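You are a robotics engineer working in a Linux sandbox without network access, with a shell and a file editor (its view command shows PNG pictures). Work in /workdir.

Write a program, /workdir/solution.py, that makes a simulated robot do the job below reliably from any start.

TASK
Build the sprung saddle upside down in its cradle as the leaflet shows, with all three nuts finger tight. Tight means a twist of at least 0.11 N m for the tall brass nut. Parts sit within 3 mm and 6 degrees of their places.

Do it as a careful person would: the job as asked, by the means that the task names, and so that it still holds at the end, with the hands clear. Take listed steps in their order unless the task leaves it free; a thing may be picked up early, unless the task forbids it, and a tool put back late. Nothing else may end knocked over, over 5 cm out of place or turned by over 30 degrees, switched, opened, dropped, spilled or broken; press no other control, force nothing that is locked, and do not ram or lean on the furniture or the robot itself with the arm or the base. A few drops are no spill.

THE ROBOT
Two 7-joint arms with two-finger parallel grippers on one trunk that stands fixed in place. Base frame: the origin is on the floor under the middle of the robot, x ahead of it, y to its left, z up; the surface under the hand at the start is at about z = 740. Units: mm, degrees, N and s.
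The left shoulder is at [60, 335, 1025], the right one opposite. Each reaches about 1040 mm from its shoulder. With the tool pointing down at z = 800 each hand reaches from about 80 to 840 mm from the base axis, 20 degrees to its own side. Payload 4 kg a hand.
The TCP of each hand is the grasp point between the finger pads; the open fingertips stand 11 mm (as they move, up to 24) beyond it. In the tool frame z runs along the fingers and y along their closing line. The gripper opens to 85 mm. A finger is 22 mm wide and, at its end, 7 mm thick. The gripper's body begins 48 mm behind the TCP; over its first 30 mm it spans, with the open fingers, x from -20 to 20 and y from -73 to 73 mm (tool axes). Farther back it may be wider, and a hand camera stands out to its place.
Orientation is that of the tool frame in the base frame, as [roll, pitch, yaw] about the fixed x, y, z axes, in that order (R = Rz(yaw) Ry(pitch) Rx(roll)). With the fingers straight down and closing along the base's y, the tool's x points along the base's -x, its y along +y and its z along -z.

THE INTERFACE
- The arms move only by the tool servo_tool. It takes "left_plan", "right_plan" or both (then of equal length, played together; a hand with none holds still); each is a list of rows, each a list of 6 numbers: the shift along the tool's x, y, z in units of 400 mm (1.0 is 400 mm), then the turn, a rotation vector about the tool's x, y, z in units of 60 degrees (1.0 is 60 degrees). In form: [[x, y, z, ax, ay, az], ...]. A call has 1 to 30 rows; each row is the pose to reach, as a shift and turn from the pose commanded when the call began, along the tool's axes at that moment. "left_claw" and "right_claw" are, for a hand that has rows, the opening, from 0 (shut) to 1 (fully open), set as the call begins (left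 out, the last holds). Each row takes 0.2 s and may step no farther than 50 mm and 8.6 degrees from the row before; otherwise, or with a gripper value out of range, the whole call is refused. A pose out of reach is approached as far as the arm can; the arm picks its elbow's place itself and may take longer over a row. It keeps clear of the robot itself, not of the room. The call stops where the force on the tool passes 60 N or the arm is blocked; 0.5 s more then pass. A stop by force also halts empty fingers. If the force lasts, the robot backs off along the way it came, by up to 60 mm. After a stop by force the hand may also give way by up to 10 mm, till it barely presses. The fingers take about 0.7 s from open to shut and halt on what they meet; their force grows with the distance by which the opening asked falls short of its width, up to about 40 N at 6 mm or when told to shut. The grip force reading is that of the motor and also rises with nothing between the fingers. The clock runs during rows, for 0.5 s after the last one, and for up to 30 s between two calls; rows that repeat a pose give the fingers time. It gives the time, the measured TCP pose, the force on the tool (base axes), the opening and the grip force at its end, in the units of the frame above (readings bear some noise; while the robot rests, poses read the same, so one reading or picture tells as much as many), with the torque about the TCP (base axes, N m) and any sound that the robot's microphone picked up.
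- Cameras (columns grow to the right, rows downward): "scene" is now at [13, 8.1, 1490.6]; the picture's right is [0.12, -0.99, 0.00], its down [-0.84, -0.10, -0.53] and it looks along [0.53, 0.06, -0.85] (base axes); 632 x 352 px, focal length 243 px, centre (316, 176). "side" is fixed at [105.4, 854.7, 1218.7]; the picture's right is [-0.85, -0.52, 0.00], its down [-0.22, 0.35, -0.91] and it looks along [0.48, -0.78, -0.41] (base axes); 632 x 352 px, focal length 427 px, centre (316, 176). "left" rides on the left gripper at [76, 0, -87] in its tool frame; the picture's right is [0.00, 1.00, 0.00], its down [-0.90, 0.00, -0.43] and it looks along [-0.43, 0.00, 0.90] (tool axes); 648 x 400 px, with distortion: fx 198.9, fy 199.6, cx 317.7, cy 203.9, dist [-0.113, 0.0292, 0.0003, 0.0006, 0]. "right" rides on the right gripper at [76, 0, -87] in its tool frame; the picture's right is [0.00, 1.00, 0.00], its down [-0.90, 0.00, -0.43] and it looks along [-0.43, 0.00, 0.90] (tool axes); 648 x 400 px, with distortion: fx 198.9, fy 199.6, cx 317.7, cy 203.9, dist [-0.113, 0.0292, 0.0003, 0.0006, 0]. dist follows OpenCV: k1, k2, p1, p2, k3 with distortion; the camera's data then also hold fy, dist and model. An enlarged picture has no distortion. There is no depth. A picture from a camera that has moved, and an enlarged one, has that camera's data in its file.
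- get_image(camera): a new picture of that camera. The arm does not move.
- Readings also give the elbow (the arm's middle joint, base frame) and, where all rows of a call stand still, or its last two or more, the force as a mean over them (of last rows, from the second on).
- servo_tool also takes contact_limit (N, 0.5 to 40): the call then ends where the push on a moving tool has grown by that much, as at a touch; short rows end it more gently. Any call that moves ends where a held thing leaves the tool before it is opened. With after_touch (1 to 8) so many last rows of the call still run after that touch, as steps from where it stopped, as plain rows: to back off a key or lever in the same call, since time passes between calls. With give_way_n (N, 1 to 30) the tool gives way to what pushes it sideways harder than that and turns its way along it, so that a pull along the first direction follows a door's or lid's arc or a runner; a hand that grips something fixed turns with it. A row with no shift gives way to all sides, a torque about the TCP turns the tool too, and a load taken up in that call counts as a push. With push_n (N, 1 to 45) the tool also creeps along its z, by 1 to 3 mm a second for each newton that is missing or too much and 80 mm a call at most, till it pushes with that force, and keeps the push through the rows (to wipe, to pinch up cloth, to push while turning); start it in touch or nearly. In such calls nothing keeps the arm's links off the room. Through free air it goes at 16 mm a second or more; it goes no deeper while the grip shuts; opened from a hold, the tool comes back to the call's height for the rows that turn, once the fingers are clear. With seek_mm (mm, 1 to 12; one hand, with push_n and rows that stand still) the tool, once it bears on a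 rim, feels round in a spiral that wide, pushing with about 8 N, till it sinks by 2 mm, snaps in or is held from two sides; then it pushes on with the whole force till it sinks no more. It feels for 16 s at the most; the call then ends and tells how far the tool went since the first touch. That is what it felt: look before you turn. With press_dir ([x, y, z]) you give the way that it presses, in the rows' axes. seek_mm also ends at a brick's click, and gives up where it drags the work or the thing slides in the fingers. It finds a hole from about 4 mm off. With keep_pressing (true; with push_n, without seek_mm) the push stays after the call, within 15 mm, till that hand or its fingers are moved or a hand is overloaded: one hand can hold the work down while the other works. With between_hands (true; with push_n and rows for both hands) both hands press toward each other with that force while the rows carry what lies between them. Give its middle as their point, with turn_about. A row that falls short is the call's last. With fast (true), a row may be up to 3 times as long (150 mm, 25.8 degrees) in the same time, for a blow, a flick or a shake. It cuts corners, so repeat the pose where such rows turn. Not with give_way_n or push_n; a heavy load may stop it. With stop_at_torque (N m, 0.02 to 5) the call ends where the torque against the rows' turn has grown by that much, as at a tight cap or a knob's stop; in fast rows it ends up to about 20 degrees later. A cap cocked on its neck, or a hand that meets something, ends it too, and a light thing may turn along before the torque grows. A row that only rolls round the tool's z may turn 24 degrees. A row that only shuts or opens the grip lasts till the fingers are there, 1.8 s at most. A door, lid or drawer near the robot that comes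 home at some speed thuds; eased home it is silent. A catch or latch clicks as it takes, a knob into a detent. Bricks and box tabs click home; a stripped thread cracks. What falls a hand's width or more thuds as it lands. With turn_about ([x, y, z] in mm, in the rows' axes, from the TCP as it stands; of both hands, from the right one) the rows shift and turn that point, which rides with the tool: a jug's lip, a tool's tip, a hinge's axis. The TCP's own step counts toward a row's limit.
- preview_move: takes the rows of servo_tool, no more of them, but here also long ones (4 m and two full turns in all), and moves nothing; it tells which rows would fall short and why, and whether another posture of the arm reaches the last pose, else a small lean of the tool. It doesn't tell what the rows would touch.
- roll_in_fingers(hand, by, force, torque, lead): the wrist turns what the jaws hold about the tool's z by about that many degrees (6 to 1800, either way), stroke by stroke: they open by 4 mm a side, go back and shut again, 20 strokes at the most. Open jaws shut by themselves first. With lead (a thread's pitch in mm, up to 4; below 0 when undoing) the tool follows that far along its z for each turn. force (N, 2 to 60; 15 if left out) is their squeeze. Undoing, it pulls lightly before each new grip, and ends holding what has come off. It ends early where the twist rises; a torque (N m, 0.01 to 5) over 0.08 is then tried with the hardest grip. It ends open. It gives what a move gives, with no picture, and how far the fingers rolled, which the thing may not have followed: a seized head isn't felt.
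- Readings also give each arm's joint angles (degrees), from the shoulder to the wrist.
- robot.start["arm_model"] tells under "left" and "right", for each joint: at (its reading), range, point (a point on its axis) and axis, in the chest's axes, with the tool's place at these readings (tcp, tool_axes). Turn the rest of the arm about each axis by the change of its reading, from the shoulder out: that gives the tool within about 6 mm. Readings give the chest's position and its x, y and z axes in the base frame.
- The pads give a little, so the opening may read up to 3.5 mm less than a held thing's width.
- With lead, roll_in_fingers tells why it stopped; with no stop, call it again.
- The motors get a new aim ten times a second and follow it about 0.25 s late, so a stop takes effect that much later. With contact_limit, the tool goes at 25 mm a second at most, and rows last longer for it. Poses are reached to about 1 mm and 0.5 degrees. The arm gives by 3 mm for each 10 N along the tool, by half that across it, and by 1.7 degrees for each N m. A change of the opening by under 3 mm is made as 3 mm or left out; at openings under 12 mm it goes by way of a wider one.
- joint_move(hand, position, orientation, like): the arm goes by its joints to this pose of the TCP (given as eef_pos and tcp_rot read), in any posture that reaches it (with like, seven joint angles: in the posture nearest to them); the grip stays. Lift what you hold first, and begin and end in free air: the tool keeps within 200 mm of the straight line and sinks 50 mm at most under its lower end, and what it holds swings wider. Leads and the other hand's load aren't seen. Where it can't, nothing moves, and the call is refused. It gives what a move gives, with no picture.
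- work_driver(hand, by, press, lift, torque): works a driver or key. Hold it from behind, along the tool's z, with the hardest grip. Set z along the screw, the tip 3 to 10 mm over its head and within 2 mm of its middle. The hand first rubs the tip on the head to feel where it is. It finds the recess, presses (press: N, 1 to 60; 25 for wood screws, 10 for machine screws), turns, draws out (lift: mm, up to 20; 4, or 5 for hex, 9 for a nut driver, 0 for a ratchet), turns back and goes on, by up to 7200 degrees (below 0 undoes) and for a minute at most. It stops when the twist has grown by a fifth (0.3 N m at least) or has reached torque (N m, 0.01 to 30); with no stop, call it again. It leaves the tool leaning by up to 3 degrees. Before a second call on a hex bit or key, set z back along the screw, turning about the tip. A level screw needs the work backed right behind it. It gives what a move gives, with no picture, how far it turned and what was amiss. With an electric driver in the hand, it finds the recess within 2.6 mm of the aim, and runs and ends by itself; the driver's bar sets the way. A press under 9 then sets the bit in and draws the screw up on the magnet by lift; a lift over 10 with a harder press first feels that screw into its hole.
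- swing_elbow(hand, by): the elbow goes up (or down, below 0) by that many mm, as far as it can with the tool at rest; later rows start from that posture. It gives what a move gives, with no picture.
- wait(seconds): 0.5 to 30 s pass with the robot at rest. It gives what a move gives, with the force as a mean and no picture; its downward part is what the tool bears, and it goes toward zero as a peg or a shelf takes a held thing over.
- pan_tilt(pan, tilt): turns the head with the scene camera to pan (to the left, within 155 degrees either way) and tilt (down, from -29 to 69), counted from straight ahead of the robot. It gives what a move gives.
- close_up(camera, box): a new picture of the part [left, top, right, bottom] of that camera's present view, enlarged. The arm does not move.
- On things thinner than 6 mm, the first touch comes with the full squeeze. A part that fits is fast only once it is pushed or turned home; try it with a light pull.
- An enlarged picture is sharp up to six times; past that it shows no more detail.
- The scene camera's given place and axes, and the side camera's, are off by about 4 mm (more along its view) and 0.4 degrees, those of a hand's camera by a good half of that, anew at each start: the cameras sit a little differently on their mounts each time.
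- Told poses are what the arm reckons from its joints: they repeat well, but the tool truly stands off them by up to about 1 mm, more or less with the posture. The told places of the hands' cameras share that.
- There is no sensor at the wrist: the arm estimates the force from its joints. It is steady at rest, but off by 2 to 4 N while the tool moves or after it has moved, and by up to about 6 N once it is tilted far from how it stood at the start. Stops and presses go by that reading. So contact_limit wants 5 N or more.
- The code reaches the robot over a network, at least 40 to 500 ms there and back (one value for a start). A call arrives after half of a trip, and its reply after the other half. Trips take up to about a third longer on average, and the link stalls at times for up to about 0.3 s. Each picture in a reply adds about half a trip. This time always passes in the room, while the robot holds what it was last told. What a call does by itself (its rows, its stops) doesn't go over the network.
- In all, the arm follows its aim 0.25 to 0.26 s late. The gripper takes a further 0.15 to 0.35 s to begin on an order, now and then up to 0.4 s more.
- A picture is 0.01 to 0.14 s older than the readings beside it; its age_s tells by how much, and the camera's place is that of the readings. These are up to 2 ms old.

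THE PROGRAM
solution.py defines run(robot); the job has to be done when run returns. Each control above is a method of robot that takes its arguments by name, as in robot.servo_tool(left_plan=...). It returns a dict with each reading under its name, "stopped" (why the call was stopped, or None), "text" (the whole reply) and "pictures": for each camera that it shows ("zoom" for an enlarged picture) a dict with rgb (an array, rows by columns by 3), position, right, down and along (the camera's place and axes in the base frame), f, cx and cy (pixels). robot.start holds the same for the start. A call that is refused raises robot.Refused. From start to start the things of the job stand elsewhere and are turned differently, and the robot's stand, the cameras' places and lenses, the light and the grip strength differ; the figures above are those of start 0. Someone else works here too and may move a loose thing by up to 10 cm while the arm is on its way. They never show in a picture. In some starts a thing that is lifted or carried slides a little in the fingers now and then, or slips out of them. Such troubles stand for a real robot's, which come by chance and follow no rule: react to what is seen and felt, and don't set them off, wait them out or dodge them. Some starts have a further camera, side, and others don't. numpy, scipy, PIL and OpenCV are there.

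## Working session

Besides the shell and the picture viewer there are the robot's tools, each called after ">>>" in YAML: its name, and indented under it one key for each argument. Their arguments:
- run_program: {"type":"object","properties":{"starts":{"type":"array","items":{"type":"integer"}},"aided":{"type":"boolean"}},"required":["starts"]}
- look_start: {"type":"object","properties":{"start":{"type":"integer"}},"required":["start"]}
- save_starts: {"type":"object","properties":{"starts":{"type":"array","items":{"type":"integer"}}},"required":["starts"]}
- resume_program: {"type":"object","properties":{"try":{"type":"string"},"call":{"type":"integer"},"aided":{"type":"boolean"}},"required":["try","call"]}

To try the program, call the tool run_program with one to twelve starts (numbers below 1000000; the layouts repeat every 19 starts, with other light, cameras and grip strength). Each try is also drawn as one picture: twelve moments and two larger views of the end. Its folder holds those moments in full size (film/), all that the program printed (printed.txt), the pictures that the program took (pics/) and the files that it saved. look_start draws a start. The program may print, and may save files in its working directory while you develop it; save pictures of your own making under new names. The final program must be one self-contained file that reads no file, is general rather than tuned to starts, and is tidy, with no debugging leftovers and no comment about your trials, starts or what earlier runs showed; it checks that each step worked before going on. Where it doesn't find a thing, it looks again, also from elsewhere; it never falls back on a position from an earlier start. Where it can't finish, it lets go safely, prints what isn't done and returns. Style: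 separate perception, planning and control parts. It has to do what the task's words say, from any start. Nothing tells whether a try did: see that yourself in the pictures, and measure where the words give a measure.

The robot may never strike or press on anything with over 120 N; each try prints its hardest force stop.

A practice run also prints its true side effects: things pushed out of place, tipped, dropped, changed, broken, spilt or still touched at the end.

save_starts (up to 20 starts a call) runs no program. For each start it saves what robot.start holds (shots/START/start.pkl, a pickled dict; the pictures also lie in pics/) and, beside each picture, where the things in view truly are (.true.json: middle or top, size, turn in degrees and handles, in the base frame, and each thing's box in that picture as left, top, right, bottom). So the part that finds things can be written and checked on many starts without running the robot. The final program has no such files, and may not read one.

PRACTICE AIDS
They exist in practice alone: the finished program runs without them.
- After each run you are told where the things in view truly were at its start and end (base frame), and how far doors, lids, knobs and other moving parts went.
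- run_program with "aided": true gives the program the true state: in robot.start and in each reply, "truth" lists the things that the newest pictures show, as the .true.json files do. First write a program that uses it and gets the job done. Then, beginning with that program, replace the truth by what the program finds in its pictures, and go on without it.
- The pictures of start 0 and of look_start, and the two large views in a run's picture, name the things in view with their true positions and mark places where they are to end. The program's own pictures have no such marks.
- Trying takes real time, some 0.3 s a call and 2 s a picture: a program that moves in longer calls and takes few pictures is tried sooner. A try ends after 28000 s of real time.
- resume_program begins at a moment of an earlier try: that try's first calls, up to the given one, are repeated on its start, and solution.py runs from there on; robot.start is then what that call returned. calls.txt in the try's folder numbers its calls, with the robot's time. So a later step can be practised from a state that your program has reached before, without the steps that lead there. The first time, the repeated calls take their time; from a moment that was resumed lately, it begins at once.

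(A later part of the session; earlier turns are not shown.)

```bash
cd /workdir/src; cat d_tparts.py
```

```text
# ======================================================================================
# Perception: how a loose part rests, told by its edges
# ======================================================================================


class Ground:
    """The height of some bodies over each square millimetre of the table."""

    CORNER = np.array([-200, -720])

    def __init__(self, board, bodies):
        self.board = board
        heights = np.full((800, 1440), -BOARD_THICKNESS, np.float32)
        pieces = [carry(inverse(board) @ body.at, piece)
                  for body in bodies for solid in body.solids for piece in solid.convex_pieces()]
        for piece in sorted(pieces, key=lambda piece: piece[:, 2].max()):
            corners = (piece[:, :2] - self.CORNER)[:, ::-1].round().astype(np.int32)
            cv2.fillConvexPoly(heights, cv2.convexHull(corners), float(piece[:, 2].max()))
        self.heights = cv2.erode(heights, np.ones((3, 3), np.uint8)) + board[2, 3]

    def level(self, points):
        cells = (carry(inverse(self.board), points)[..., :2] - self.CORNER).round().astype(int)
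        return self.heights[cells[..., 0].clip(0, 799), cells[..., 1].clip(0, 1439)]

    def gaps(self, kind, at, shifts):
        """How far a part at this pose, shifted by each of the shifts, floats over the ground."""
        points = carry(at, kind.rim[::1 + len(kind.rim) // 90]) + shifts[:, None]
        return (points[..., 2] - self.level(points)).min(1)


def grounds(scene, without=None):
    """What a part may rest on: table and board alone, these with the fixtures, and those with the other parts."""
    bare = [Body([SLAB], scene.board)]
    fixed = bare + [Body([*CRADLE, *PEDESTALS, *SHELL], scene.board)]
    parts = [part.envelope for part in scene.fitted + scene.loose if part.located and part is not without]
    return [Ground(scene.board, bodies) for bodies in (bare, fixed, fixed + parts)]


def attitudes(kind, leaning):
    """The rotations at which a part may rest on level ground or, with leaning, on other things."""
    def round_about(tilt, count, span=360):
        return [turn(Z, span * k / count) @ turn(X, tilt) for k in range(count)]

    if kind.keyed:
        leans = [swing(Z, lean[:, 2]) for tilt, count in ((15, 5), (33, 9)) for lean in round_about(tilt, count)]
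        return [yaw @ lean @ turn(rest) for yaw in round_about(0, round(kind.radius / 3))
                for lean in (leans if leaning else [np.eye(3)]) for rest in kind.rests]
    tilts = [np.linalg.norm(rest) for rest in kind.rests]
    if leaning:
        tilts = [abs(end - tilt) for end in tilts if end != 90 for tilt in (16, 32, 50, 70)]
    rotations = []
    for tilt in tilts:
        count = 1 if tilt in (0, 180) else round(22 * math.sin(math.radians(tilt))) + 2
        spins = (0,) if kind is not NUT else (0, 15, 30, 45) if tilt == 0 else (30,) if tilt == 90 else (0, 30)
        rotations += [lean @ turn(Z, spin) for lean in round_about(tilt, count, 180 if tilt == 90 else 360) for spin in spins]
    return rotations


def centred(kind, middle, rotation):
    """The pose of a part with its middle at this point."""
    return pose(middle - rotation @ kind.middle, rotation)


def search_resting(views, floors, kind, rotations, around, reach, others, keep):
    """The best few of the poses at which the part rests on one of the floors, its middle near a point."""
    spacing = max(1.5, kind.radius / 16)
    level = grid(reach, spacing)
    step = sample_step(views, kind.solids, centred(kind, around, np.eye(3)), 90)
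    found = []
    for rotation in rotations:
        guess = centred(kind, around, rotation)
        gaps = [floor.gaps(kind, guess, level) for floor in floors]
        shifts = np.vstack([(level - Z * gap[:, None])[gap < lower - 1] for lower, gap in zip([np.inf] + gaps, gaps)])
        scores = edge_scores(views, Body(kind.solids, guess), shifts, spacing, step, others)
        found.append(Fit(shifted(guess, shifts[scores.argmax()]), scores.max()))
    return sorted(found, key=lambda fit: -fit.score)[:keep]


def fit_freely(views, kind, guess, others):
    """Refines a rough pose in all directions; wires and long parts are first tried at turns near by."""
    rounds = []
    if kind is SPRING:
        rounds = [([Z * spin for spin in spins(kind)], 1.2), ([*grid(6, 4), 15 * Z, -15 * Z], 1.2), (grid(3, 2), 1.2)]
    elif kind.keyed:
        rounds = [(grid(1.5 * size, size, (X, Y, Z)), size / 2) for size in (8, 8, 4, 4, 2)]
    for turns, spacing in rounds:
        guesses = [centred(kind, carry(guess, kind.middle), guess[:3, :3] @ turn(by)) for by in turns]
        guess = search(views, kind.solids, guesses, grid(2.5 * spacing, spacing, (X, Y, Z)), others)[0].at
    return refine(views, kind.solids, guess, (3, 3, 3, 8, 8, 12 if kind.period else 0.01), others, axes=guess[:3, :3],
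                  reaches=(1.2, 0.8, 0.8) if kind is SPRING else (3, 2.5, 2, 2, 1.2, 1.2, 0.8, 0.8))


def fit_level(views, kind, guess, others):
    """Refines a rough pose at which the part rests flat on the ground."""
    if kind is SPRING:
        for turns in (spins(kind), (-20, -10, 0, 10, 20)):
            guesses = [guess @ pose(rotation=turn(Z, by)) for by in turns]
            guess = search(views, kind.solids, guesses, grid(3, 0.8), others)[0].at
    lying = abs(guess[2, 2]) < 0.5
    return refine(views, kind.solids, guess, (3, 3, 0.3, 0.01, 0.01, 12 if kind.period or lying else 0.01), others,
                  reaches=(1.2, 0.8, 0.8) if kind is SPRING else (3, 2.5, 2, 2, 1.2, 1.2, 0.8, 0.8))


def locate(views, scene, part):
    """How a part rests near where it was last seen, from views of it from two sides."""
    kind = part.kind
    others, floors = scene.neighbours(part.middle, without=part), grounds(scene, part)

    def rough(leaning):
        return search_resting(views, floors, kind, attitudes(kind, leaning), part.middle, 12 + kind.radius / 3,
                              others, 5 if kind.keyed else 3)

    if kind.keyed:
        return max((fit_freely(views, kind, fit.at, others) for fit in rough(False) + rough(True)), key=lambda fit: fit.score)
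    level = max((fit_level(views, kind, fit.at, others) for fit in rough(False)), key=lambda fit: fit.score)
    leaning = [fit_freely(views, kind, fit.at, others) for fit in rough(True) + [level]]
    leaning = [fit for fit in leaning if 0.1 < abs(fit.at[2, 2]) < 0.985 and fit.score > level.score + 0.02]
    best = max([level, *leaning], key=lambda fit: fit.score)
    if kind.two_ended and best.at[2, 2] < 0:
        best.at = best.at @ pose(rotation=turn(X, 180))
    return best


# ======================================================================================
# Perception: spotting loose parts from afar, by their colour or as something new
# ======================================================================================


def colours(view, scene):
    """Masks of the parts' colours, judged against the bare board or table in the same picture."""
    tones = np.log(cv2.GaussianBlur(view.rgb.astype(np.float32), (0, 0), 1.0) + 8)
    tints = np.dstack([tones[..., 0] - tones[..., 1], tones[..., 1] - tones[..., 2], tones[..., 1]])
    board = view.silhouette([Body([SLAB], scene.board)])
    hidden = view.silhouette([Body(SHELL, scene.board), Body([LEAFLET_STAND], scene.leaflet), *view.screens], 4)
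    table = view.silhouette([Body([TABLE], scene.board)]) & ~board & ~hidden
    bare, tint = max((board & ~hidden, (0, 0, 0)), (table, (0.33, 0.24, 0.1)), key=lambda pair: pair[0].sum())
    red, yellow, light = np.moveaxis(tints - np.median(tints[bare] if bare.any() else tints[0], 0) + tint, 2, 0)
    grey = (red - yellow > 0.1) & (yellow < 0.13) & (red < 0.4)
    glints = np.abs(light - cv2.blur(light, (9, 9))) > 0.12
    return {"brass": (yellow - red > 0.07) & (yellow > 0.2), "orange": red > 0.52, "red": (red > 0.55) & (yellow < 0.35),
            "pale": grey & (light > -0.2), "dark": grey & (light < 0.1),
            "chrome": (yellow < 0.17) & (red > 0.03) & (cv2.blur(glints.astype(np.float32), (7, 7)) > 0.15)}


def colour_share(view, scene, part):
    """How much of a part's silhouette has its colour."""
    inside = view.silhouette([part.envelope], -1) & ~view.silhouette(view.screens)
    return (colours(view, scene)[part.kind.colour] & inside).sum() / (inside.sum() + 1)


def novelties(view, before, scene):
    """The pixels that show a thing which an earlier view did not; where a thing has gone, edges have gone too."""
    now, then = (cv2.GaussianBlur(np.log(rgb.astype(np.float32) + 20), (0, 0), 1.5)
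                 for rgb in (view.rgb, view.redrawn(before, scene.board[2, 3])))
    busy_now, busy_then = (cv2.GaussianBlur(np.abs(cv2.Laplacian(tones, -1)).sum(2), (0, 0), 9) for tones in (now, then))
    return (np.abs(now - then).max(2) > 0.1) & (busy_now > busy_then)


class Glance:
    """A view from afar, with the pixels in it that may show a loose part."""

    def __init__(self, view, scene, hands, before=None):
        def covered(solids, margin_mm, at=scene.board):
            return view.silhouette([Body(solids, at)], round(margin_mm / self.scale))

        self.view = view
        self.scale = view.mm_per_pixel(view.on_level(np.array(view.rgb.shape[1::-1]) / 2, scene.board[2, 3]))
        table = (covered([TABLE], 0, shifted(scene.board, 25 * Z)) & ~covered([LEAFLET_STAND], 12, scene.leaflet)
                 & ~view.silhouette(hands, 8))
        plain = table & ~covered(SHELL + CRADLE + PEDESTALS + STUDS, 4)
        deck = covered(DECK_TOP, -9) & ~covered(STUDS + RIVETS, 2)
        self.colours = {colour: mask & (plain if colour in ("pale", "dark") else plain | deck)
                        for colour, mask in colours(view, scene).items()}
        self.new = table & (novelties(view, before, scene) if before else False)

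    def patches(self, kind, known, ground):
        """(how well it is filled, point) for each spot of the part's size that shows no known body."""
        size = min(2 * kind.radius, 46) / self.scale
        unknown = ~self.view.silhouette(known, 3)
        for mask in (self.colours[kind.colour], self.new):
            mask = (mask & unknown).astype(np.float32)
            fill = cv2.GaussianBlur(mask, (0, 0), size / 4) - cv2.GaussianBlur(mask, (0, 0), size)
            for _ in range(5):
                pixel = np.unravel_index(fill.argmax(), fill.shape)[::-1]
                if fill.max() < 0.12:
                    break
                sight = self.view.on_level(pixel, ground.board[2, 3] + np.arange(120, -10, -1.0)[:, None])
                under = sight[:, 2] - np.ptp(kind.rim, axis=0).min() / 2 < ground.level(sight)
                yield float(fill.max()), sight[under.argmax()]
                cv2.circle(fill, tuple(map(int, pixel)), round(size), 0, -1)


def best_view(views, point):
    """The view that has a point nearest to its middle."""
    return min(views, key=lambda view: np.abs(view.pixels(point) / view.rgb.shape[1::-1] - 0.5).max())


def sightings(glances, scene, kind):
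    """The poses at which a part of this kind seems to lie, the likeliest first."""
    def trust(point):
        return 0.3 ** sum(part.kind is kind and np.linalg.norm(part.middle - point) < kind.radius + 5
                          for part in scene.mistaken)

    floors, known = grounds(scene), [part.envelope for part in scene.loose + scene.fitted]
    patches = [(fill * trust(point), point, glance.view)
               for glance in glances for fill, point in glance.patches(kind, known, floors[1])]
    found, tried = [], []
    for fill, point, view in sorted(patches, key=lambda patch: -patch[0]):
        if len(tried) < 12 and all(np.linalg.norm(point - other) > kind.radius / 2 for other in tried):
            tried.append(point)
            views = [glance.view for glance in glances if glance.view.inside(glance.view.pixels(point), -90)]
            fit = search_resting(views if kind.keyed else [view], floors, kind, attitudes(kind, False), point,
                                 kind.radius if kind.keyed else 5 + kind.radius / 2, (), 1)[0]
            found.append(Fit(fit.at, fill * fit.score))
    return sorted(found, key=lambda fit: -fit.score)


def spot_parts(glances, scene):
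    """Adds to the scene the missing parts that these glances show."""
    for kind, rest in scene.rests:
        part = Part(kind, scene.board @ rest, located=True)
        if scene.missing(kind) and all(np.linalg.norm(other.middle - part.middle) > 10 for other in scene.parts(kind)):
            view = best_view([glance.view for glance in glances], part.middle)
            if search([view], kind.solids, [part.at], grid(4, 1))[0].score > 0.3:
                scene.loose.append(part)
    for kind in (BUFFER, NUT, SPRING, BUSH, CAP, SEAT, BRACKET, FRAME):
        for fit in sightings(glances, scene, kind) if scene.missing(kind) else ():
            part = Part(kind, fit.at)
            apart = all(np.linalg.norm(other.middle - part.middle) > 0.5 * min(kind.radius, other.kind.radius) + 5
                        for other in scene.loose + scene.fitted)
            if apart and scene.missing(kind) and fit.score > 0.02:
                scene.loose.append(part)
```

```bash
cd /workdir/src; cat e_plan.py g_control.py
```

```text
# ======================================================================================
# Planning: what an arm can reach, and what the gripper must keep clear of
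# ======================================================================================

SHOULDERS = {"left": np.array([60.0, 335.0, 1025.0]), "right": np.array([60.0, -335.0, 1025.0])}
UPPER_ARM, FOREARM, WRIST_TO_TCP = 421.0, 314.5, 310.0
PARKED_JOINTS = [0, 0, 0, 90, 0, 90, 0]
POINTING_DOWN = np.diag([1.0, -1.0, -1.0])


def attitude(yaw, pitch=0.0):
    """The tool pointing down with its camera toward yaw; pitch leans the wrist toward the camera."""
    return turn(Z, yaw) @ turn(Y, pitch) @ POINTING_DOWN


def parking(side):
    """Where a hand waits, out of the way of the other one and of the head's view."""
    place = np.array([370, math.copysign(410, SHOULDERS[side][1]), 1130])
    return pose(place, attitude(heading(place - SHOULDERS[side])))


def wrist_of(tool):
    return tool[:3, 3] - WRIST_TO_TCP * tool[:3, 2]


def backed(tool, distance):
    return shifted(tool, -distance * tool[:3, 2])


def signed_angle(a, b, axis):
    return math.degrees(math.atan2(np.cross(a, b) @ axis, a @ b))


def posture(side, tool):
    """With the elbow up: shoulder-to-wrist distance, forearm roll, wrist bend and wrist roll."""
    to_wrist = wrist_of(tool) - SHOULDERS[side]
    reach = np.linalg.norm(to_wrist)
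    across = unit(np.cross(Z, to_wrist))
    cosine = (UPPER_ARM ** 2 + reach ** 2 - FOREARM ** 2) / (2 * UPPER_ARM * reach)
    elbow = turn(across, -math.degrees(math.acos(min(1.0, cosine)))) @ unit(to_wrist) * UPPER_ARM
    forearm = unit(to_wrist - elbow)
    hinge = unit(np.cross(forearm, tool[:3, 2]))
    return (reach, signed_angle(across, hinge, forearm), angle(forearm, tool[:3, 2]),
            signed_angle(hinge, -tool[:3, 1], -tool[:3, 2]))


def strain(side, tool):
    """How near a pose is to the arm's limits: 0 is easy, infinity is out of reach."""
    reach, forearm_roll, bend, roll = posture(side, tool)
    across = heading(wrist_of(tool) - SHOULDERS[side]) * (1 if side == "right" else -1)
    if not (262 < reach < 724 and 10 < bend < 110 and abs(forearm_roll) < 100 and abs(roll) < 150 and across < 66):
        return math.inf
    return (max(0, across - 45) / 8 + max(0, reach - 680) / 15 + max(0, 300 - reach) / 20 + max(0, 22 - bend) / 10 + max(0, bend - 95) / 10
            + max(0, abs(roll) - 100) / 30 + abs(roll) / 400 + max(0, abs(forearm_roll) - 50) / 40)


def lean_and_yaw(side, tool, roll=0.0):
    """Splits an attitude into a lean and a yaw, the yaw counted on from the given wrist roll."""
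    lean = swing(-Z, tool[:3, 2])
    outward = heading(wrist_of(tool) - SHOULDERS[side])
    return turn_vector(lean), outward + roll + wrap(heading(lean.T @ tool[:3, 0]) - outward - roll)


def straight_path(side, start, end, stride, roll=0.0):
    """Poses a row apart from start to end; the tool turns the way that its wrist allows."""
    (lean_a, yaw_a), (lean_b, yaw_b) = lean_and_yaw(side, start, roll), lean_and_yaw(side, end)
    if abs(wrap(yaw_b - yaw_a)) < 20 and abs(roll) < 150:
        yaw_b = yaw_a + wrap(yaw_b - yaw_a)
    shift = end[:3, 3] - start[:3, 3]
    rows = max(1, math.ceil(np.linalg.norm(shift) / stride),
               math.ceil(math.hypot(yaw_b - yaw_a, np.linalg.norm(lean_b - lean_a)) / 8))
    return [pose(start[:3, 3] + share * shift,
                 turn(lean_a + share * (lean_b - lean_a)) @ attitude(yaw_a + share * (yaw_b - yaw_a)))
            for share in np.arange(1, rows + 1) / rows]


def path_through(side, waypoints, stride, roll=0.0):
    poses = waypoints[:1]
    for waypoint in waypoints[1:]:
        poses += straight_path(side, poses[-1], waypoint, stride, roll)
        roll = 0.0
    return poses[1:]


@functools.cache
def gripper_shape(opening):
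    solids = fingers(opening) + HOUSING
    return solids, np.vstack([edge_points(fingers(opening), 6), edge_points(HOUSING, 15)])


class Obstacles:
    """Tells how near the gripper comes to the bodies of a scene."""

    def __init__(self, scene, without=None):
        self.bodies = bodies = scene.bodies(without)
        self.shunned = scene.shunned
        rims = [carry(body.at, edge_points(body.solids, 5)) for body in bodies]
        self.points = np.vstack(rims)
        self.owners = np.repeat(np.arange(len(rims)), [len(rim) for rim in rims])
        self.lows, self.highs = np.array([rim.min(0) for rim in rims]), np.array([rim.max(0) for rim in rims])
        self.margins = np.array([body.margin for body in bodies])

    def gaps(self, tool, opening, horizon, load=None):
        """The room left to each body beyond its margin, counted up to the horizon."""
        solids, points = gripper_shape(round(opening))
        points = carry(tool, points if load is None else np.vstack([points, load]))
        gaps = self.margins + horizon
        lows, highs = self.lows - gaps[:, None], self.highs + gaps[:, None]
        near = (lows < points.max(0)).all(1) & (highs > points.min(0)).all(1)
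        for k in np.flatnonzero(near):
            inside = points[((points > lows[k]) & (points < highs[k])).all(1)]
            if len(inside):
                gaps[k] = min(gaps[k], self.bodies[k].distance(inside).min())
        local = carry(inverse(tool), self.points)
        close = (np.abs(local - (20, 0, -150)) < np.array([80, 75, 180]) + horizon + 15).all(1) & near[self.owners]
        if close.any():
            np.minimum.at(gaps, self.owners[close], Body(solids).distance(local[close]))
        return gaps - self.margins

    def crowding(self, tool, opening, horizon=8.0):
        """0 if all bodies are beyond the horizon, infinity if one is too near."""
        gaps = self.gaps(tool, opening, horizon)
        return math.inf if gaps.min() < 0 or self.shuns(tool) else float((1 - gaps / horizon).sum())

    def shuns(self, tool):
        return any(np.linalg.norm(at[:2, 3] - tool[:2, 3]) < 45 and np.trace(at[:3, :3].T @ tool[:3, :3]) > 2.9
                   for at in self.shunned)


def plan_route(side, start, end, roll, opening, load, scene, obstacles):
    """Waypoints that take the gripper and its load from start to end, or None."""
    comfort = 25.0
    allowed = np.minimum(obstacles.gaps(start, opening, comfort, load), obstacles.gaps(end, opening, comfort, load))
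    routes = [[end]]
    floor = scene.board[2, 3]
    for height in (110, 165, 220, 300):
        a, b = (shifted(tool, Z * max(0, floor + height - tool[2, 3])) for tool in (start, end))
        routes.append([a, b, end])
        for hub_x in (60, -40):
            hubs = []
            for tool in (a, b):
                x, y, z = carry(inverse(scene.board), tool[:3, 3])
                place = carry(scene.board, (min(x, hub_x), y, z))
                hubs.append(pose(place, attitude(lean_and_yaw(side, tool)[1])))
            routes.append([a, *hubs, b, end])
    for waypoints in routes:
        poses = path_through(side, [start, *waypoints], 20.0, roll)
        reaches = [posture(side, tool)[0] for tool in poses]
        if max(reaches) < 730 and min(reaches) > 255 and all(
                (obstacles.gaps(tool, opening, comfort, load) > allowed - 1).all() for tool in poses):
            return waypoints
    return None


def viewpoint(camera, target, distance, yaw, pitch, ahead, aside=0.0):
    """The tool pose from which its camera sees target so many degrees ahead (to the fingers) and aside."""
    rotation = attitude(yaw, pitch)
    ray = rotation @ unit([-math.tan(math.radians(ahead)), math.tan(math.radians(aside)), 1])
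    return pose(target - distance * ray - rotation @ camera[:3, 3], rotation)


def plan_views(side, camera, target, distance, directions, obstacles, yaws=range(-120, 121, 30)):
    """Tool poses of one attitude that see the target in these (ahead, aside) directions, and their cost."""
    outward = heading(target - SHOULDERS[side])
    options = []
    for yaw, pitch in itertools.product(yaws, (0, -12, 12, -25, 25)):
        tools = [viewpoint(camera, target, distance, outward + yaw, pitch, *direction) for direction in directions]
        options.append((np.mean([strain(side, tool) for tool in tools]) + abs(pitch) / 10, tools))
    for cost, tools in sorted(options, key=lambda option: option[0]):
        if cost < math.inf and all(obstacles.gaps(tool, 60, 20).min() >= 19 and not obstacles.shuns(tool) for tool in tools):
            return cost, tools
    return math.inf, None


# ======================================================================================
# Planning: how to take a part and where to put it
# ======================================================================================

APPROACH = 55.0
STEEPEST_LEAN = 52.0


@dataclass
class Transfer:
    """A way to move a part: the tool's poses as it takes the part and as it lets go."""
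    side: str
    pick: np.ndarray
    opening: float
    put: np.ndarray
    drop: float     # how far the part falls when it is let go
    cost: float


def grasp(kind, pitch, bite, slide):
    """The tool's pose in the frame of a part that it holds."""
    rotation = attitude(0, pitch)
    return pose(kind.grip - rotation @ (slide, 0, fingertip(kind.width) - bite), rotation)


def grip_frames(part, any_turn):
    """The part's frame, turned about its z to each way that the pads may close on it, with a cost."""
    kind = part.kind
    ends = [part.at, part.at @ pose(rotation=turn(Y, 180))] if kind.two_ended else [part.at]
    for end in (end for end in ends if end[2, 2] > -0.2):
        level = heading(-end[2, :2]) if end[2, 2] < 0.995 else 0.0
        spins = [(spin, 0.0) for spin in kind.flats or ()]
        if not kind.flats or any_turn and not kind.keyed:
            spins += [(level + spin, 1.5 * bool(kind.flats)) for spin in range(0, 360, 15)]
        for spin, cost in spins:
            frame = end @ pose(rotation=turn(Z, spin))
            if abs(frame[2, 1]) < 0.4:
                yield frame, spin, cost + 3 * abs(frame[2, 1])


def pick_options(part, sides, pitches, any_turn):
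    """(cost, side, spin, pitch, bite, slide, tool) for all grasps within reach, cheapest first."""
    kind, options = part.kind, []
    slides = (0,) if kind is NUT and not any_turn else (0, 3.5, -3.5, 7, -7)
    for (frame, spin, cost), pitch in itertools.product(grip_frames(part, any_turn), pitches):
        tool = frame @ grasp(kind, pitch, kind.bites[0], 0)
        lean = angle(tool[:3, 2], -Z)
        for side, fee in sides.items():
            effort = cost + fee + max(strain(side, tool), strain(side, backed(tool, APPROACH))) if lean <= STEEPEST_LEAN else math.inf
            if effort < math.inf:
                effort += abs(pitch) / (25 if any_turn else 5) + (lean / 40) ** 2
                options += [(effort + rank + abs(slide) / (6 if any_turn else 2), side, spin, pitch, bite, slide,
                             frame @ grasp(kind, pitch, bite, slide))
                            for rank, bite in enumerate(kind.bites) for slide in slides]
    return sorted(options, key=lambda option: option[0])


def plan_transfer(part, sides, pitches, any_turn, places, obstacles):
    """The best way to take a part to one of the places; places(side, spin, pitch) lists
    (cost, the part's frame there, how far it must be lifted on the way), cheapest first."""
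    kind = part.kind

    @functools.cache
    def best_put(side, spin, pitch, bite, slide):
        best = math.inf, None, 0
        for cost, place in places(side, spin, pitch)[:24]:
            if cost >= best[0]:
                break
            for drop in (0, 2, 4, 6):
                tool = shifted(place @ grasp(kind, pitch, bite, slide), Z * drop)
                crowding = obstacles.crowding(tool, kind.width)
                if crowding < math.inf:
                    total = cost + drop / 2 + crowding + obstacles.crowding(tool, kind.width + 10)
                    best = min(best, (total, tool, drop), key=lambda option: option[0])
                    break
        return best

    best, tried = None, 0
    for cost, side, spin, pitch, bite, slide, tool in pick_options(part, sides, pitches, any_turn):
        if best and (cost >= best.cost or tried > 40):
            break
        if not places(side, spin * kind.keyed, pitch) or obstacles.crowding(tool, kind.width) == math.inf:
            continue
        room, opening = min((max(obstacles.crowding(backed(tool, back), kind.width + play) for back in (0, 25, APPROACH))
                             + 10 / play, kind.width + play) for play in (14, 8))
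        if room < math.inf:
            put_cost, put, drop = best_put(side, spin * kind.keyed, pitch, bite, slide)
            tried += put_cost < math.inf
            if cost + room + put_cost < (best.cost if best else math.inf):
                best = Transfer(side, tool, opening, put, drop, cost + room + put_cost)
    return best


def headroom(step):
    """How far over its place a part is clear of its studs."""
    return STUD_TIPS[step.studs[0], 2] - step.place[2, 3] - (0 if step.kind is FRAME else step.kind.low)


def lookout(tool, step):
    """From over its place, where the hand goes to see the studs past the part."""
    aside = {FRAME: 25 * X, BRACKET: 25 * Y}.get(step.kind, (step.kind.width / 2 + 18) * X)
    return shifted(tool, 12 * Z - tool[:3, :3] @ aside * (1, 1, 0))


def raised_clear(tool, opening, load, obstacles):
    """The pose, raised as far as it takes to have room round the gripper and its load."""
    while obstacles.gaps(tool, opening, 8, load).min() < 4:
        tool = shifted(tool, 4 * Z)
    return tool


def plan_fitting(scene, part, step, sides):
    """A way to take the part straight to its place on the saddle, or None."""
    kind, goal = part.kind, scene.board @ step.place
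    if kind is NUT:
        goal = shifted(goal, Z * (headroom(step) - 2))

    @functools.cache
    def places(side, spin, pitch):
        found = []
        for yaw in [spin] if kind.keyed else range(0, 360, 15):
            frame = goal @ pose(rotation=turn(Z, yaw))
            tool = frame @ grasp(kind, pitch, kind.bites[0], 0)
            over = shifted(tool, Z * (2 if kind is NUT else headroom(step)))
            found.append((max(strain(side, at) for at in (tool, shifted(over, 12 * Z), lookout(over, step))), frame))
        return sorted((place for place in found if place[0] < math.inf), key=lambda place: place[0])

    pitches = (0,) if kind is NUT else (0, 10, -10, 20, -20, 30, -30)
    return plan_transfer(part, sides, pitches, False, places, Obstacles(scene, part))


def free_spots(scene, part, step):
    """Clear spots on the board from which an arm can take a part to its place, with a cost."""
    bodies = scene.bodies(without=part)[2:]
    over = scene.board @ step.place
    spots = []
    for x, y in itertools.product(range(-110, 111, 44), range(-370, 371, 37)):
        point = carry(scene.board, (x, y, 0))
        room = min(body.distance(point[None] + 12 * Z)[0] for body in bodies)
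        onward = min(sum(strain(side, pose(at + height * Z, attitude(heading(at - SHOULDERS[side]))))
                         for at, height in ((point, 20), (point, 90), (over[:3, 3], headroom(step) + 45)))
                     for side in SHOULDERS)
        if room > part.kind.width / 2 + 25 and onward < math.inf:
            spots.append((onward + 40 / room + np.linalg.norm(point - part.at[:3, 3]) / 500, point))
    return sorted(spots, key=lambda spot: spot[0])


def plan_standing(scene, part, step, sides):
    """A way to stand the part upright on a clear spot of the board, or None."""
    kind, spots = part.kind, free_spots(scene, part, step)[:20]

    @functools.cache
    def reachable(side, lean):
        found = []
        for (cost, point), yaw in itertools.product(spots, range(0, 360, 30)):
            tool = pose(point + 20 * Z, attitude(yaw, lean))
            found.append((cost + max(strain(side, tool), strain(side, shifted(tool, 50 * Z))), point, yaw))
        return sorted((spot for spot in found if spot[0] < math.inf), key=lambda spot: spot[0])[:12]

    @functools.cache
    def places(side, spin, pitch):
        found = []
        for topple in (0, 12, 24):
            lean = pitch - math.copysign(topple, pitch)
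            if topple <= abs(pitch) and abs(lean) <= STEEPEST_LEAN:
                for cost, point, yaw in reachable(side, lean):
                    rotation = turn(Z, yaw) @ turn(Y, lean - pitch)
                    found.append((cost + topple / 6 + (lean / 40) ** 2, pose(point + Z * kind.depth(rotation), rotation)))
        return sorted(found, key=lambda place: place[0])

    pitches = [sign * pitch for pitch in (0, 12, 24, 36, 45, 52, 64, 76) for sign in (1, -1)][1:]
    return plan_transfer(part, sides, pitches, True, places, Obstacles(scene, part))
# ======================================================================================
# Control: the arms, their grippers and the cameras
# ======================================================================================


class Hitch(Exception):
    """A move or a check did not go as planned; the step can be tried again, though not at this tool pose."""

    def __init__(self, message, tool=None):
        super().__init__(message)
        self.tool = tool


class Stuck(Exception):
    """Trying again would not help."""


class Rig:
    """The robot with its newest readings."""

    def __init__(self, robot):
        self.robot, self.readings = robot, dict(robot.start)
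        self.arms = {side: Arm(self, side) for side in ("right", "left")}
        self.head = Head(self)

    def call(self, control, **arguments):
        try:
            reply = getattr(self.robot, control)(**arguments)
        except self.robot.Refused as refusal:
            raise Hitch(f"{control} was refused: {refusal}") from refusal
        self.readings.update(reply)
        return reply

    def close_up(self, camera, at, target, radius):
        """An enlarged picture, from a camera at this pose, of at least so many mm around the target."""
        lens = self.robot.start["pictures"][camera]
        local = carry(inverse(at), target)
        flat = local[:2] / local[2]
        k1, k2 = lens.get("dist", (0, 0))[:2]
        square = flat @ flat
        pixel = lens["f"] * flat * (1 + k1 * square + k2 * square ** 2) + [lens["cx"], lens["cy"]]
        full = np.array(lens["rgb"].shape[1::-1], float)
        size = full * np.clip(2 * radius * lens["f"] * math.sqrt(1 + square) / local[2] / full[1], 1 / 6, 0.8)
        corner = np.clip(pixel - size / 2, 0, full - size)
        reply = self.call("close_up", camera=camera, box=[*map(float, corner), *map(float, corner + size)])
        return reply["pictures"]["zoom"]


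class Head:
    """The camera on the head."""

    def __init__(self, rig):
        self.rig, self.mount = rig, pose()
        self.told = told_pose(rig.robot.start["pictures"]["scene"])

    def turn_to(self, pan, tilt):
        """Turns the head and gives its whole view."""
        self.rig.call("pan_tilt", pan=pan, tilt=tilt)
        picture = self.rig.call("get_image", camera="scene")["pictures"]["scene"]
        self.told = told_pose(picture)
        return View(picture, self.told, self.mount)

    def look(self, target, radius):
        picture = self.rig.close_up("scene", self.told @ self.mount, target, radius)
        return View(picture, told_pose(picture), self.mount)


class Arm:
    """One arm with its gripper and camera."""

    def __init__(self, rig, side):
        self.rig, self.side = rig, side
        self.mount = inverse(self.at) @ told_pose(rig.robot.start["pictures"][side])
        self.aim = self.at      # the commanded pose, from which rows are counted

    def reading(self, name):
        return np.array(self.rig.readings[f"{self.side}_{name}"], float)

    @property
    def at(self):
        return pose(self.reading("eef_pos"),
                    Rotation.from_euler("xyz", self.reading("tcp_rot"), degrees=True).as_matrix())

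    @property
    def opening(self):
        return float(self.reading("grip_width"))

    @property
    def roll(self):
        return self.reading("joint angles")[6] * (1 if self.side == "right" else -1)

    def look(self, target, radius):
        picture = self.rig.close_up(self.side, self.at @ self.mount, target, radius)
        return View(picture, self.at, self.mount, [Body(fingers(self.opening + 0.5), self.at)])

    def follow(self, poses, opening=None, **options):
        """Plays poses as rows; gives the reason if the arm was stopped."""
        if opening is not None:
            options[f"{self.side}_claw"] = float(np.clip(opening / FULL_OPENING, 0, 1))
        for first in range(0, len(poses), 21):
            batch = poses[first:first + 21]
            steps = [inverse(self.aim) @ at for at in batch]
            rows = [[*map(float, step[:3, 3] / 400), *map(float, turn_vector(step[:3, :3]) / 60)] for step in steps]
            stopped = self.rig.call("servo_tool", **{f"{self.side}_plan": rows}, **options)["stopped"]
            self.aim = self.at if stopped else batch[-1]
            if stopped:
                return stopped
        return None

    def move(self, target, stride, **options):
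        """Moves straight to a pose near by; gives the reason if the arm was stopped."""
        step = inverse(self.aim) @ target
        rows = math.ceil(max(np.linalg.norm(step[:3, 3]) / stride, np.linalg.norm(turn_vector(step[:3, :3])) / 6, 1))
        return self.follow([blend(self.aim, target, min(1, row / rows)) for row in range(1, rows + 2)], **options)

    def arrive(self, stopped):
        """Ends a move through free air, where the readings also correct what is believed of the aim."""
        if stopped:
            raise Hitch(f"the {self.side} arm stopped: {stopped}")
        self.aim = blend(self.aim, self.at, 0.35 if self.error(self.aim) < 1.5 else 1.0)

    def glide(self, target, stride=15.0):
        self.arrive(self.move(target, stride))

    def fly(self, waypoints, stride=40.0, opening=None):
        poses = path_through(self.side, [self.aim, *waypoints], stride, self.roll)
        self.arrive(self.follow(poses + poses[-1:], opening))
        self.raise_elbow()

    def work(self, control, **arguments):
        """Runs a control in which the arm finds its own way."""
        reply = self.rig.call(control, **arguments)
        self.aim = self.at
        return reply

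    def unwind(self):
        """Rises clear of everything and goes to the parking pose by the joints, the elbow over the shoulder."""
        home = parking(self.side)
        self.move(shifted(self.aim, Z * max(0, home[2, 3] - 20 - self.at[2, 3])), 40)
        self.work("joint_move", hand=self.side, position=home[:3, 3].tolist(), like=PARKED_JOINTS,
                  orientation=Rotation.from_matrix(home[:3, :3]).as_euler("xyz", degrees=True).tolist())

    def seek(self):
        """Feels round with the held part, pressing down lightly, until it sinks."""
        self.work("servo_tool", **{f"{self.side}_plan": [[0.0] * 6] * 2}, push_n=8, seek_mm=3,
                  press_dir=[*map(float, -self.at[2, :3])])

    def error(self, target):
        """How far the tool is off a pose, in mm; a degree counts as 2 mm."""
        off = inverse(target) @ self.at
        return max(np.linalg.norm(off[:3, 3]), 2 * np.linalg.norm(turn_vector(off[:3, :3])))

    def settle(self, target, tolerance):
        """Comes down on a pose anew until the tool stands on it."""
        for _ in range(3):
            if self.error(target) < tolerance:
                return
            self.glide(backed(target, 4))
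            self.glide(target)
        if self.error(target) > 2.5:
            raise Hitch(f"the {self.side} arm does not get to its aim", target)

    def set_opening(self, opening):
        self.follow([self.aim] * 2, opening)
        for _ in range(3):
            before = self.opening
            self.rig.call("wait", seconds=0.5)
            if abs(self.opening - before) < 0.4:
                break

    def raise_elbow(self):
        to_wrist = unit(wrist_of(self.at) - SHOULDERS[self.side])
        elbow = self.reading("elbow") - SHOULDERS[self.side]
        if angle(np.cross(to_wrist, elbow), np.cross(to_wrist, Z)) > 18:
            self.rig.call("swing_elbow", hand=self.side, by=200)
```

```bash
cd /workdir/src; cat h_job.py
```

```text
# ======================================================================================
# The job: getting about and looking round
# ======================================================================================


class Pilot:
    """Takes the arms from pose to pose without touching anything; one works while the other waits."""

    def __init__(self, rig):
        self.rig, self.scene = rig, None
        self.working = rig.arms["right"]
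        for arm in rig.arms.values():
            arm.unwind()

    def fees(self):
        """What it costs to choose each arm next."""
        return {side: float(arm is not self.working) for side, arm in self.rig.arms.items()}

    def travel(self, arm, end, opening=None, load=None):
        if arm is not self.working:
            self.park()
            self.working = arm
        route = plan_route(arm.side, arm.at, end, arm.roll, max(arm.opening, opening or 0), load,
                           self.scene, Obstacles(self.scene))
        if route is None:
            raise Hitch(f"the {arm.side} arm has no clear way", end)
        arm.fly(route, 40 if load is None else 22, opening)
        if arm.error(end) > 4:
            arm.settle(end, 4)

    def park(self):
        arm = self.working
        home = parking(arm.side)
        if arm.error(home) > 20:
            with contextlib.suppress(Hitch):
                self.travel(arm, home)
        if arm.error(home) > 20 or np.abs(arm.reading("joint angles") - PARKED_JOINTS).max() > 75:
            arm.unwind()


class Scout:
    """Points the cameras and keeps the scene up to date."""

    LOOKING_OPENING = 50

    def __init__(self, pilot):
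        self.pilot, self.rig, self.head = pilot, pilot.rig, pilot.rig.head
        self.scene = pilot.scene = Scene(self.find_board())
        self.scene.leaflet = find_leaflet(self.board_view(), self.scene.board).at
        for side in ("left", "right"):
            self.calibrate(self.rig.arms[side])
        pilot.park()
        view = self.board_view()
        self.head.mount = remount(view, find_board_again(view, self.scene.board, True).at, self.scene.board)
        self.scene.leaflet = find_leaflet(self.board_view(), self.scene.board).at

    def find_board(self):
        for pan, tilt in ((0, 55), (20, 50), (-20, 50)):
            fit = find_board(self.head.turn_to(pan, tilt))
            if fit.score > 0.3:
                return fit.at
        raise Hitch("the job board is nowhere to be seen")

    def board_view(self):
        return self.head.look(carry(self.scene.board, (150, 0, 60)), 330)

    def track_board(self):
        """Finds the saddle anew if the board has been pushed."""
        self.pilot.park()
        fit = find_board_again(self.board_view(), self.scene.board, False)
        board = fit.at if fit.score > 0.45 else self.find_board()
        if np.linalg.norm(carry(board, STUD_TIPS) - carry(self.scene.board, STUD_TIPS), axis=1).max() > 4:
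            self.scene.move_board(board)
            self.calibrate(self.pilot.working)

    def calibrate(self, arm):
        """Finds how a hand's camera sits, and with that the saddle's exact pose."""
        middle, views = carry(self.scene.board, (30, -20, 55)), []
        for yaws in ((-100, -70), (0, 30, -30), (100, 70), (-45, -130), (45, 130)):
            _, tools = plan_views(arm.side, arm.mount, middle, 250, [(18, 0)], Obstacles(self.scene), yaws)
            if tools:
                self.pilot.travel(arm, tools[0], self.LOOKING_OPENING)
                views.append(arm.look(middle, 140))
            if len(views) >= 3:
                pads = arm.look(carry(arm.at, (5, 0, 5)), 45)
                pads.screens = []
                mount, _ = find_pads(pads, arm.opening)
                for view in views:
                    view.mount = mount
                mount, fit = find_saddle(views, self.scene.board, [(pads, Body(pad_edges(arm.opening), arm.at))])
                if fit.score > 0.45:
                    arm.mount = mount
                    self.scene.move_board(fit.at)
                    return
        raise Hitch(f"the {arm.side} camera does not make out the saddle")

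    def hand_views(self, target, distance, directions, radius):
        """Views of a point from the hand that gets there most easily."""
        obstacles, options = Obstacles(self.scene), []
        for side, fee in self.pilot.fees().items():
            cost, tools = plan_views(side, self.rig.arms[side].mount, target, distance, directions, obstacles)
            options.append((cost + fee, side, tools))
        _, side, tools = min(options, key=lambda option: option[0])
        arm, views = self.rig.arms[side], []
        for tool in tools or ():
            self.pilot.travel(arm, tool, self.LOOKING_OPENING)
            views.append(arm.look(target, radius))
        return views

    def survey(self):
        """Looks over the whole table with the head."""
        self.pilot.park()
        tiles = itertools.product((-80, 170), (-555, -185, 185, 555))
        views = [self.head.look(carry(self.scene.board, (x, y, 10)), 125) for x, y in tiles]
        spot_parts(views, self.scene)

    def inspect(self, part):
        """Looks at a part from near by; one that is not there after all is struck off."""
        kind = part.kind
        views = self.hand_views(part.at[:3, 3], 240, [(25, 22), (5, -22)], 50)
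        fit = locate(views, self.scene, part, 16) if views else Fit(part.at, 0.0)
        if fit.score > kind.least_score:
            part.at, part.located = fit.at, True
        else:
            self.scene.loose.remove(part)
            self.scene.mistaken.append(part)

    def search(self, kind, near):
        """Looks until a part of this kind is found: with the head, then with the hands outward from a point."""
        def found():
            for part in self.scene.parts(kind):
                if not part.located:
                    self.inspect(part)
            return bool(self.scene.parts(kind))

        for _ in range(2):
            self.survey()
            if found():
                return True
        spots = [carry(self.scene.board, (x, y, 20)) for x in (-90, 70, 230) for y in range(-560, 561, 160)]
        for spot in sorted(spots, key=lambda spot: np.linalg.norm(spot - near)):
            views = self.hand_views(spot, 300, [(12, 0)], 125)
            if views:
                spot_parts(views, self.scene)
                if found():
                    return True
        return False

    def look_at_stud(self, step):
        """The part that sits on the studs of this step, or None."""
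        kind, place = step.kind, self.scene.board @ step.place
        middle, part = carry(place, kind.middle), None
        others = [Body(STUDS, self.scene.board), *self.scene.neighbours(middle)]
        for aside in (32, -32):
            for view in self.hand_views(middle, 170 + kind.radius, [(12, aside)], kind.radius + 15):
                fit = find_fitted(view, kind, place, 14, others)
                if fit.score > kind.least_score and abs(fit.at[2, 3] - place[2, 3]) < 2.5:
                    return Part(kind, fit.at, located=True)
                if fit.score > 1.3 * kind.least_score:
                    part = Part(kind, fit.at, located=True, perch=step)
        return part


# ======================================================================================
# The job: handling the parts
# ======================================================================================


class Hold:
    """A part between the fingers of an arm."""

    def __init__(self, arm, part):
        self.arm, self.kind, self.pick = arm, part.kind, arm.at
        self.opening = arm.opening
        self.at = inverse(arm.at) @ part.at
        self.at[1, 3] -= carry(self.at, self.kind.grip)[1]
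        self.seen = self.look(self.at, np.cross(Z, arm.at[:3, 1]))
        if not self.kind.keyed:
            self.at = pose(self.seen[:3, 3], self.at[:3, :3] if part.tilt < 2 else self.seen[:3, :3])

    @property
    def load(self):
        return carry(self.at, self.kind.rim[::3])

    @property
    def kept(self):
        return abs(self.arm.opening - self.opening) < 4 and self.arm.reading("grip_force") > 10

    def look(self, expected, along):
        """The part's pose in the tool frame, as the hand's camera sees it."""
        kind, at = self.kind, self.arm.at @ expected
        view = self.arm.look(carry(at, (-40, 0, 0) if kind is FRAME else (0, 0, 0)), min(kind.radius + 6, 100))
        fit = find_held(view, kind, at, along)
        if fit.score < 0.7 * kind.least_score:
            raise Hitch(f"the {kind.name} is not between the fingers as it should be")
        return inverse(self.arm.at) @ fit.at

    def check(self):
        """Takes note if the part has slid in the fingers."""
        if not self.kept:
            raise Hitch(f"the {self.kind.name} has left the fingers")
        seen = self.look(self.seen, -Z)
        slide = seen @ inverse(self.seen)
        if np.abs(carry(slide, self.load) - self.load).max() > 1:
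            self.at, self.seen = slide @ self.at, seen


class Fitter:
    """Takes parts up, and stands them on the board or fits them on their studs."""

    def __init__(self, pilot):
        self.pilot, self.rig, self.scene = pilot, pilot.rig, pilot.scene
        self.hold = None

    def reach(self, part, plan):
        """Brings the open fingers round a part."""
        arm, kind = self.rig.arms[plan.side], part.kind
        self.pilot.travel(arm, backed(plan.pick, APPROACH), plan.opening)
        view = arm.look(carry(part.at, kind.middle), kind.radius + 8)
        fit = find_again(view, part, self.scene.neighbours(part.at[:3, 3], without=part))
        if fit.score < kind.least_score:
            raise Hitch(f"the {kind.name} is no longer where it was")
        if kind.flats or part.tilt > 2:
            pick = fit.at @ inverse(part.at) @ plan.pick
        else:
            pick = shifted(plan.pick, fit.at[:3, 3] - part.at[:3, 3])
        part.at = fit.at
        arm.glide(backed(pick, 22))
        arm.settle(backed(pick, 22), 0.9)
        if arm.move(pick, 5, contact_limit=10) and arm.error(pick) > 2:
            raise Hitch(f"the fingers met something on their way to the {kind.name}", pick)
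        return arm

    def take(self, part, plan):
        arm, kind = self.reach(part, plan), part.kind
        arm.set_opening(0)
        if not -4 < arm.opening - kind.width < 3:
            raise Hitch(f"the fingers did not close on the {kind.name}", plan.pick)
        self.hold = Hold(arm, part)
        self.scene.loose.remove(part)
        arm.glide(shifted(arm.aim, Z * (headroom(part.perch) + 5 if part.perch else 30)), 8)
        return self.hold

    def let_go(self, rise):
        arm, kind = self.hold.arm, self.hold.kind
        self.hold = None
        arm.set_opening(kind.width + 10)
        arm.glide(backed(arm.aim, 25))
        arm.glide(shifted(arm.aim, rise * Z))

    def stand(self, part, plan):
        """Moves a part to a clear spot of the board."""
        goal = plan.put @ inverse(plan.pick) @ part.at
        hold = self.take(part, plan)
        self.pilot.travel(hold.arm, shifted(plan.put, 30 * Z), load=hold.load)
        hold.check()
        lowest = carry(plan.put, hold.load)[:, 2].min()
        put = shifted(plan.put, Z * max(0, self.scene.board[2, 3] - lowest))
        hold.arm.move(put, 5, contact_limit=8)
        self.let_go(30)
        self.scene.loose.append(Part(part.kind, pose(goal[:3, 3])))

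    def bring_over(self, hold, step, put):
        """Brings the held part just over its studs; gives the tool's pose with the part in its place."""
        arm, scene = hold.arm, self.scene
        obstacles = Obstacles(scene)
        post = raised_clear(lookout(put, step), hold.opening, hold.load, obstacles)
        self.pilot.travel(arm, post, load=hold.load)
        hold.check()
        tips = carry(scene.board, STUD_TIPS[list(step.studs[:2])])
        others = [Body(hold.kind.hull or hold.kind.solids, arm.at @ hold.at), *scene.neighbours(tips.mean(0))]
        fit = find_studs([arm.look(tip - 5 * Z, 20) for tip in tips], scene.board, step.studs[:2], others)
        if fit.score < 0.3:
            raise Hitch("the studs are not where they were", post)
        scene.move_board(fit.at)
        goal = scene.board @ step.place
        if not hold.kind.keyed:
            now = (arm.at @ hold.at)[:3, :3]
            goal = pose(goal[:3, 3], swing(now[:, 2] * np.sign(now[2, 2]), Z) @ now)
        put = goal @ inverse(hold.at)
        over = shifted(put, Z * (headroom(step) + 3))
        arm.glide(shifted(over, Z * max(6, post[2, 3] - over[2, 3])))
        arm.glide(over)
        arm.settle(over, 0.7)
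        return put

    def lower(self, hold, end, press, stride):
        """Slides the held part down its stud; where it catches, it is felt into the hole."""
        arm = hold.arm
        for _ in range(4):
            arm.move(shifted(end, -press * Z), stride, contact_limit=10)
            if not hold.kept:
                raise Hitch(f"the {hold.kind.name} has left the fingers")
            if arm.at[2, 3] < end[2, 3] + 1.7:
                return
            arm.seek()
            end = shifted(end, (arm.at[:3, 3] - end[:3, 3]) * (1, 1, 0))
        raise Hitch(f"the {hold.kind.name} does not go down its stud")

    def fit(self, part, step, plan):
        if step.kind is NUT and part.perch:
            arm = self.reach(part, plan)
            self.scene.loose.remove(part)
            self.screw(arm, step)
            return
        hold = self.take(part, plan)
        rise = 2 if step.kind is NUT else headroom(step)
        put = self.bring_over(hold, step, shifted(plan.put, Z * (rise - plan.drop)))
        if step.kind is NUT:
            self.lower(hold, shifted(put, Z * (headroom(step) - 2.5)), 1.5, 1)
            self.hold = None
            self.screw(hold.arm, step)
        else:
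            self.lower(hold, shifted(put, Z * plan.drop), 0 if plan.drop else 2, 4)
            self.let_go(headroom(step))

    def screw(self, arm, step):
        """Runs down the nut that sits on a stud, until two rolls in a row end at the tightening torque."""
        place = self.scene.board @ step.place
        others = self.scene.neighbours(place[:3, 3])
        lowest = place[2, 3] - 0.5 + fingertip(NUT.width)
        turns, tight = 2.0, 0
        for _ in range(9):
            reply = arm.work("roll_in_fingers", hand=arm.side, by=360 * turns, lead=THREAD_PITCH, torque=TIGHTENING_TORQUE)
            tight = tight + 1 if "twist" in (reply["stopped"] or "") or "too hard" in (reply["stopped"] or "") else 0
            fit = find_fitted(arm.look(place[:3, 3] + 3 * Z, 22), NUT, place, 11, others)
            left = fit.at[2, 3] - place[2, 3]
            if fit.score < NUT.least_score or tight == 2:
                break
            turns = float(np.clip(left / THREAD_PITCH + 1.5, 1.5, 2.5))
            arm.glide(pose((*place[:2, 3], lowest + turns * THREAD_PITCH), swing(arm.at[:3, 2], -Z) @ arm.at[:3, :3]))
        arm.glide(shifted(arm.aim, 45 * Z))
        if tight < 2 or left > 3:
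            raise Hitch("the nut does not get tight on its seat")

    def back_off(self):
        """Frees the working hand; a part that it still holds goes back to where it was taken."""
        arm, hold = self.pilot.working, self.hold
        if hold and hold.kept:
            arm.glide(shifted(arm.at, Z * np.clip(self.scene.board[2, 3] + 130 - carry(arm.at, hold.load)[:, 2].min(), 0, 90)))
            self.pilot.travel(arm, shifted(hold.pick, 30 * Z), load=hold.load)
            arm.move(hold.pick, 5, contact_limit=8)
            self.let_go(30)
        else:
            self.hold = None
            arm.set_opening(max(arm.opening + 8, hold.opening + 8 if hold else 0))
            arm.move(backed(arm.aim, 40), 15)


# ======================================================================================
# The job: step by step through the leaflet
# ======================================================================================

THREAD_PITCH, TIGHTENING_TORQUE = 1.25, 0.2


class Builder:
    """Works through the steps, and takes stock anew whenever one goes wrong."""

    MOST_TRIES = 24

    def __init__(self, pilot, todo):
        self.pilot, self.todo = pilot, todo
        self.scout = Scout(pilot)
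        self.scene, self.fitter = pilot.scene, Fitter(pilot)
        self.last_seen = self.scene.board[:3, 3]

    def build(self):
        tries, trouble = collections.Counter(), None
        while self.todo:
            step = self.todo[0]
            tries[step] += 1
            if tries[step] > self.MOST_TRIES:
                raise Stuck(f"the {step} has failed too often")
            try:
                trouble = self.recover(step, trouble) if trouble else self.advance(step)
            except Hitch as hitch:
                print(f"{step}: {hitch}")
                trouble = hitch

    def advance(self, step):
        """Fits the step's part, or first does what is needed to get at it."""
        scene, fees = self.scene, self.pilot.fees
        if not scene.parts(step.kind) and not self.scout.search(step.kind, self.last_seen):
            raise Stuck(f"no {step.kind.name} is to be found")
        part = min(scene.parts(step.kind), key=lambda part: (not part.perch, not part.located, part.tilt))
        step = part.perch or step
        for other in list(scene.loose):
            if not other.located and np.linalg.norm(other.at[:3, 3] - part.at[:3, 3]) < 80:
                self.scout.inspect(other)
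        if part not in scene.loose:
            return
        plan = plan_fitting(scene, part, step, fees()) if part.tilt < 3 else None
        if plan:
            self.fitter.fit(part, step, plan)
            seen = self.scout.look_at_stud(step)
            if not seen or seen.perch:
                raise Hitch(f"the {step.kind.name} is not seen in its place")
            self.tick_off(step)
            return
        plan = plan_standing(scene, part, step, fees())
        if not plan:
            raise Hitch(f"the fingers cannot get at the {step.kind.name}")
        self.fitter.stand(part, plan)

    def tick_off(self, step):
        self.todo.remove(step)
        self.scene.fitted.append(Part(step.kind, self.scene.board @ step.place, located=True))
        self.scene.shunned.clear()

    def recover(self, step, hitch):
        """Frees the hand, and looks where everything is now."""
        scene = self.scene
        self.last_seen = self.pilot.working.at[:3, 3]
        if hitch.tool is not None:
            scene.shunned.append(hitch.tool)
        self.fitter.back_off()
        astray = scene.missing(step.kind) or any(part.perch for part in scene.loose)
        scene.loose.clear()
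        scene.mistaken.clear()
        self.scout.track_board()
        for other in [other for other in self.todo if astray and other.kind is step.kind]:
            part = self.scout.look_at_stud(other)
            if part and (part.perch or part.kind is NUT):
                scene.loose.append(Part(part.kind, part.at, located=True, perch=other))
            elif part:
                self.tick_off(other)
        self.scout.survey()

    def leave(self):
        """Lets go of what is still held, and takes the hands away."""
        with contextlib.suppress(Hitch):
            if self.todo:
                self.fitter.back_off()
        with contextlib.suppress(Hitch):
            self.pilot.park()


def run(robot):
    todo, builder = list(STEPS), None
    try:
        builder = Builder(Pilot(Rig(robot)), todo)
        builder.build()
    except (Hitch, Stuck) as trouble:
        print(f"Giving up: {trouble}")
    if builder:
        builder.leave()
    print("Not done: " + "; ".join(map(str, todo)) if todo else "The saddle is built and its three nuts are tight.")
```

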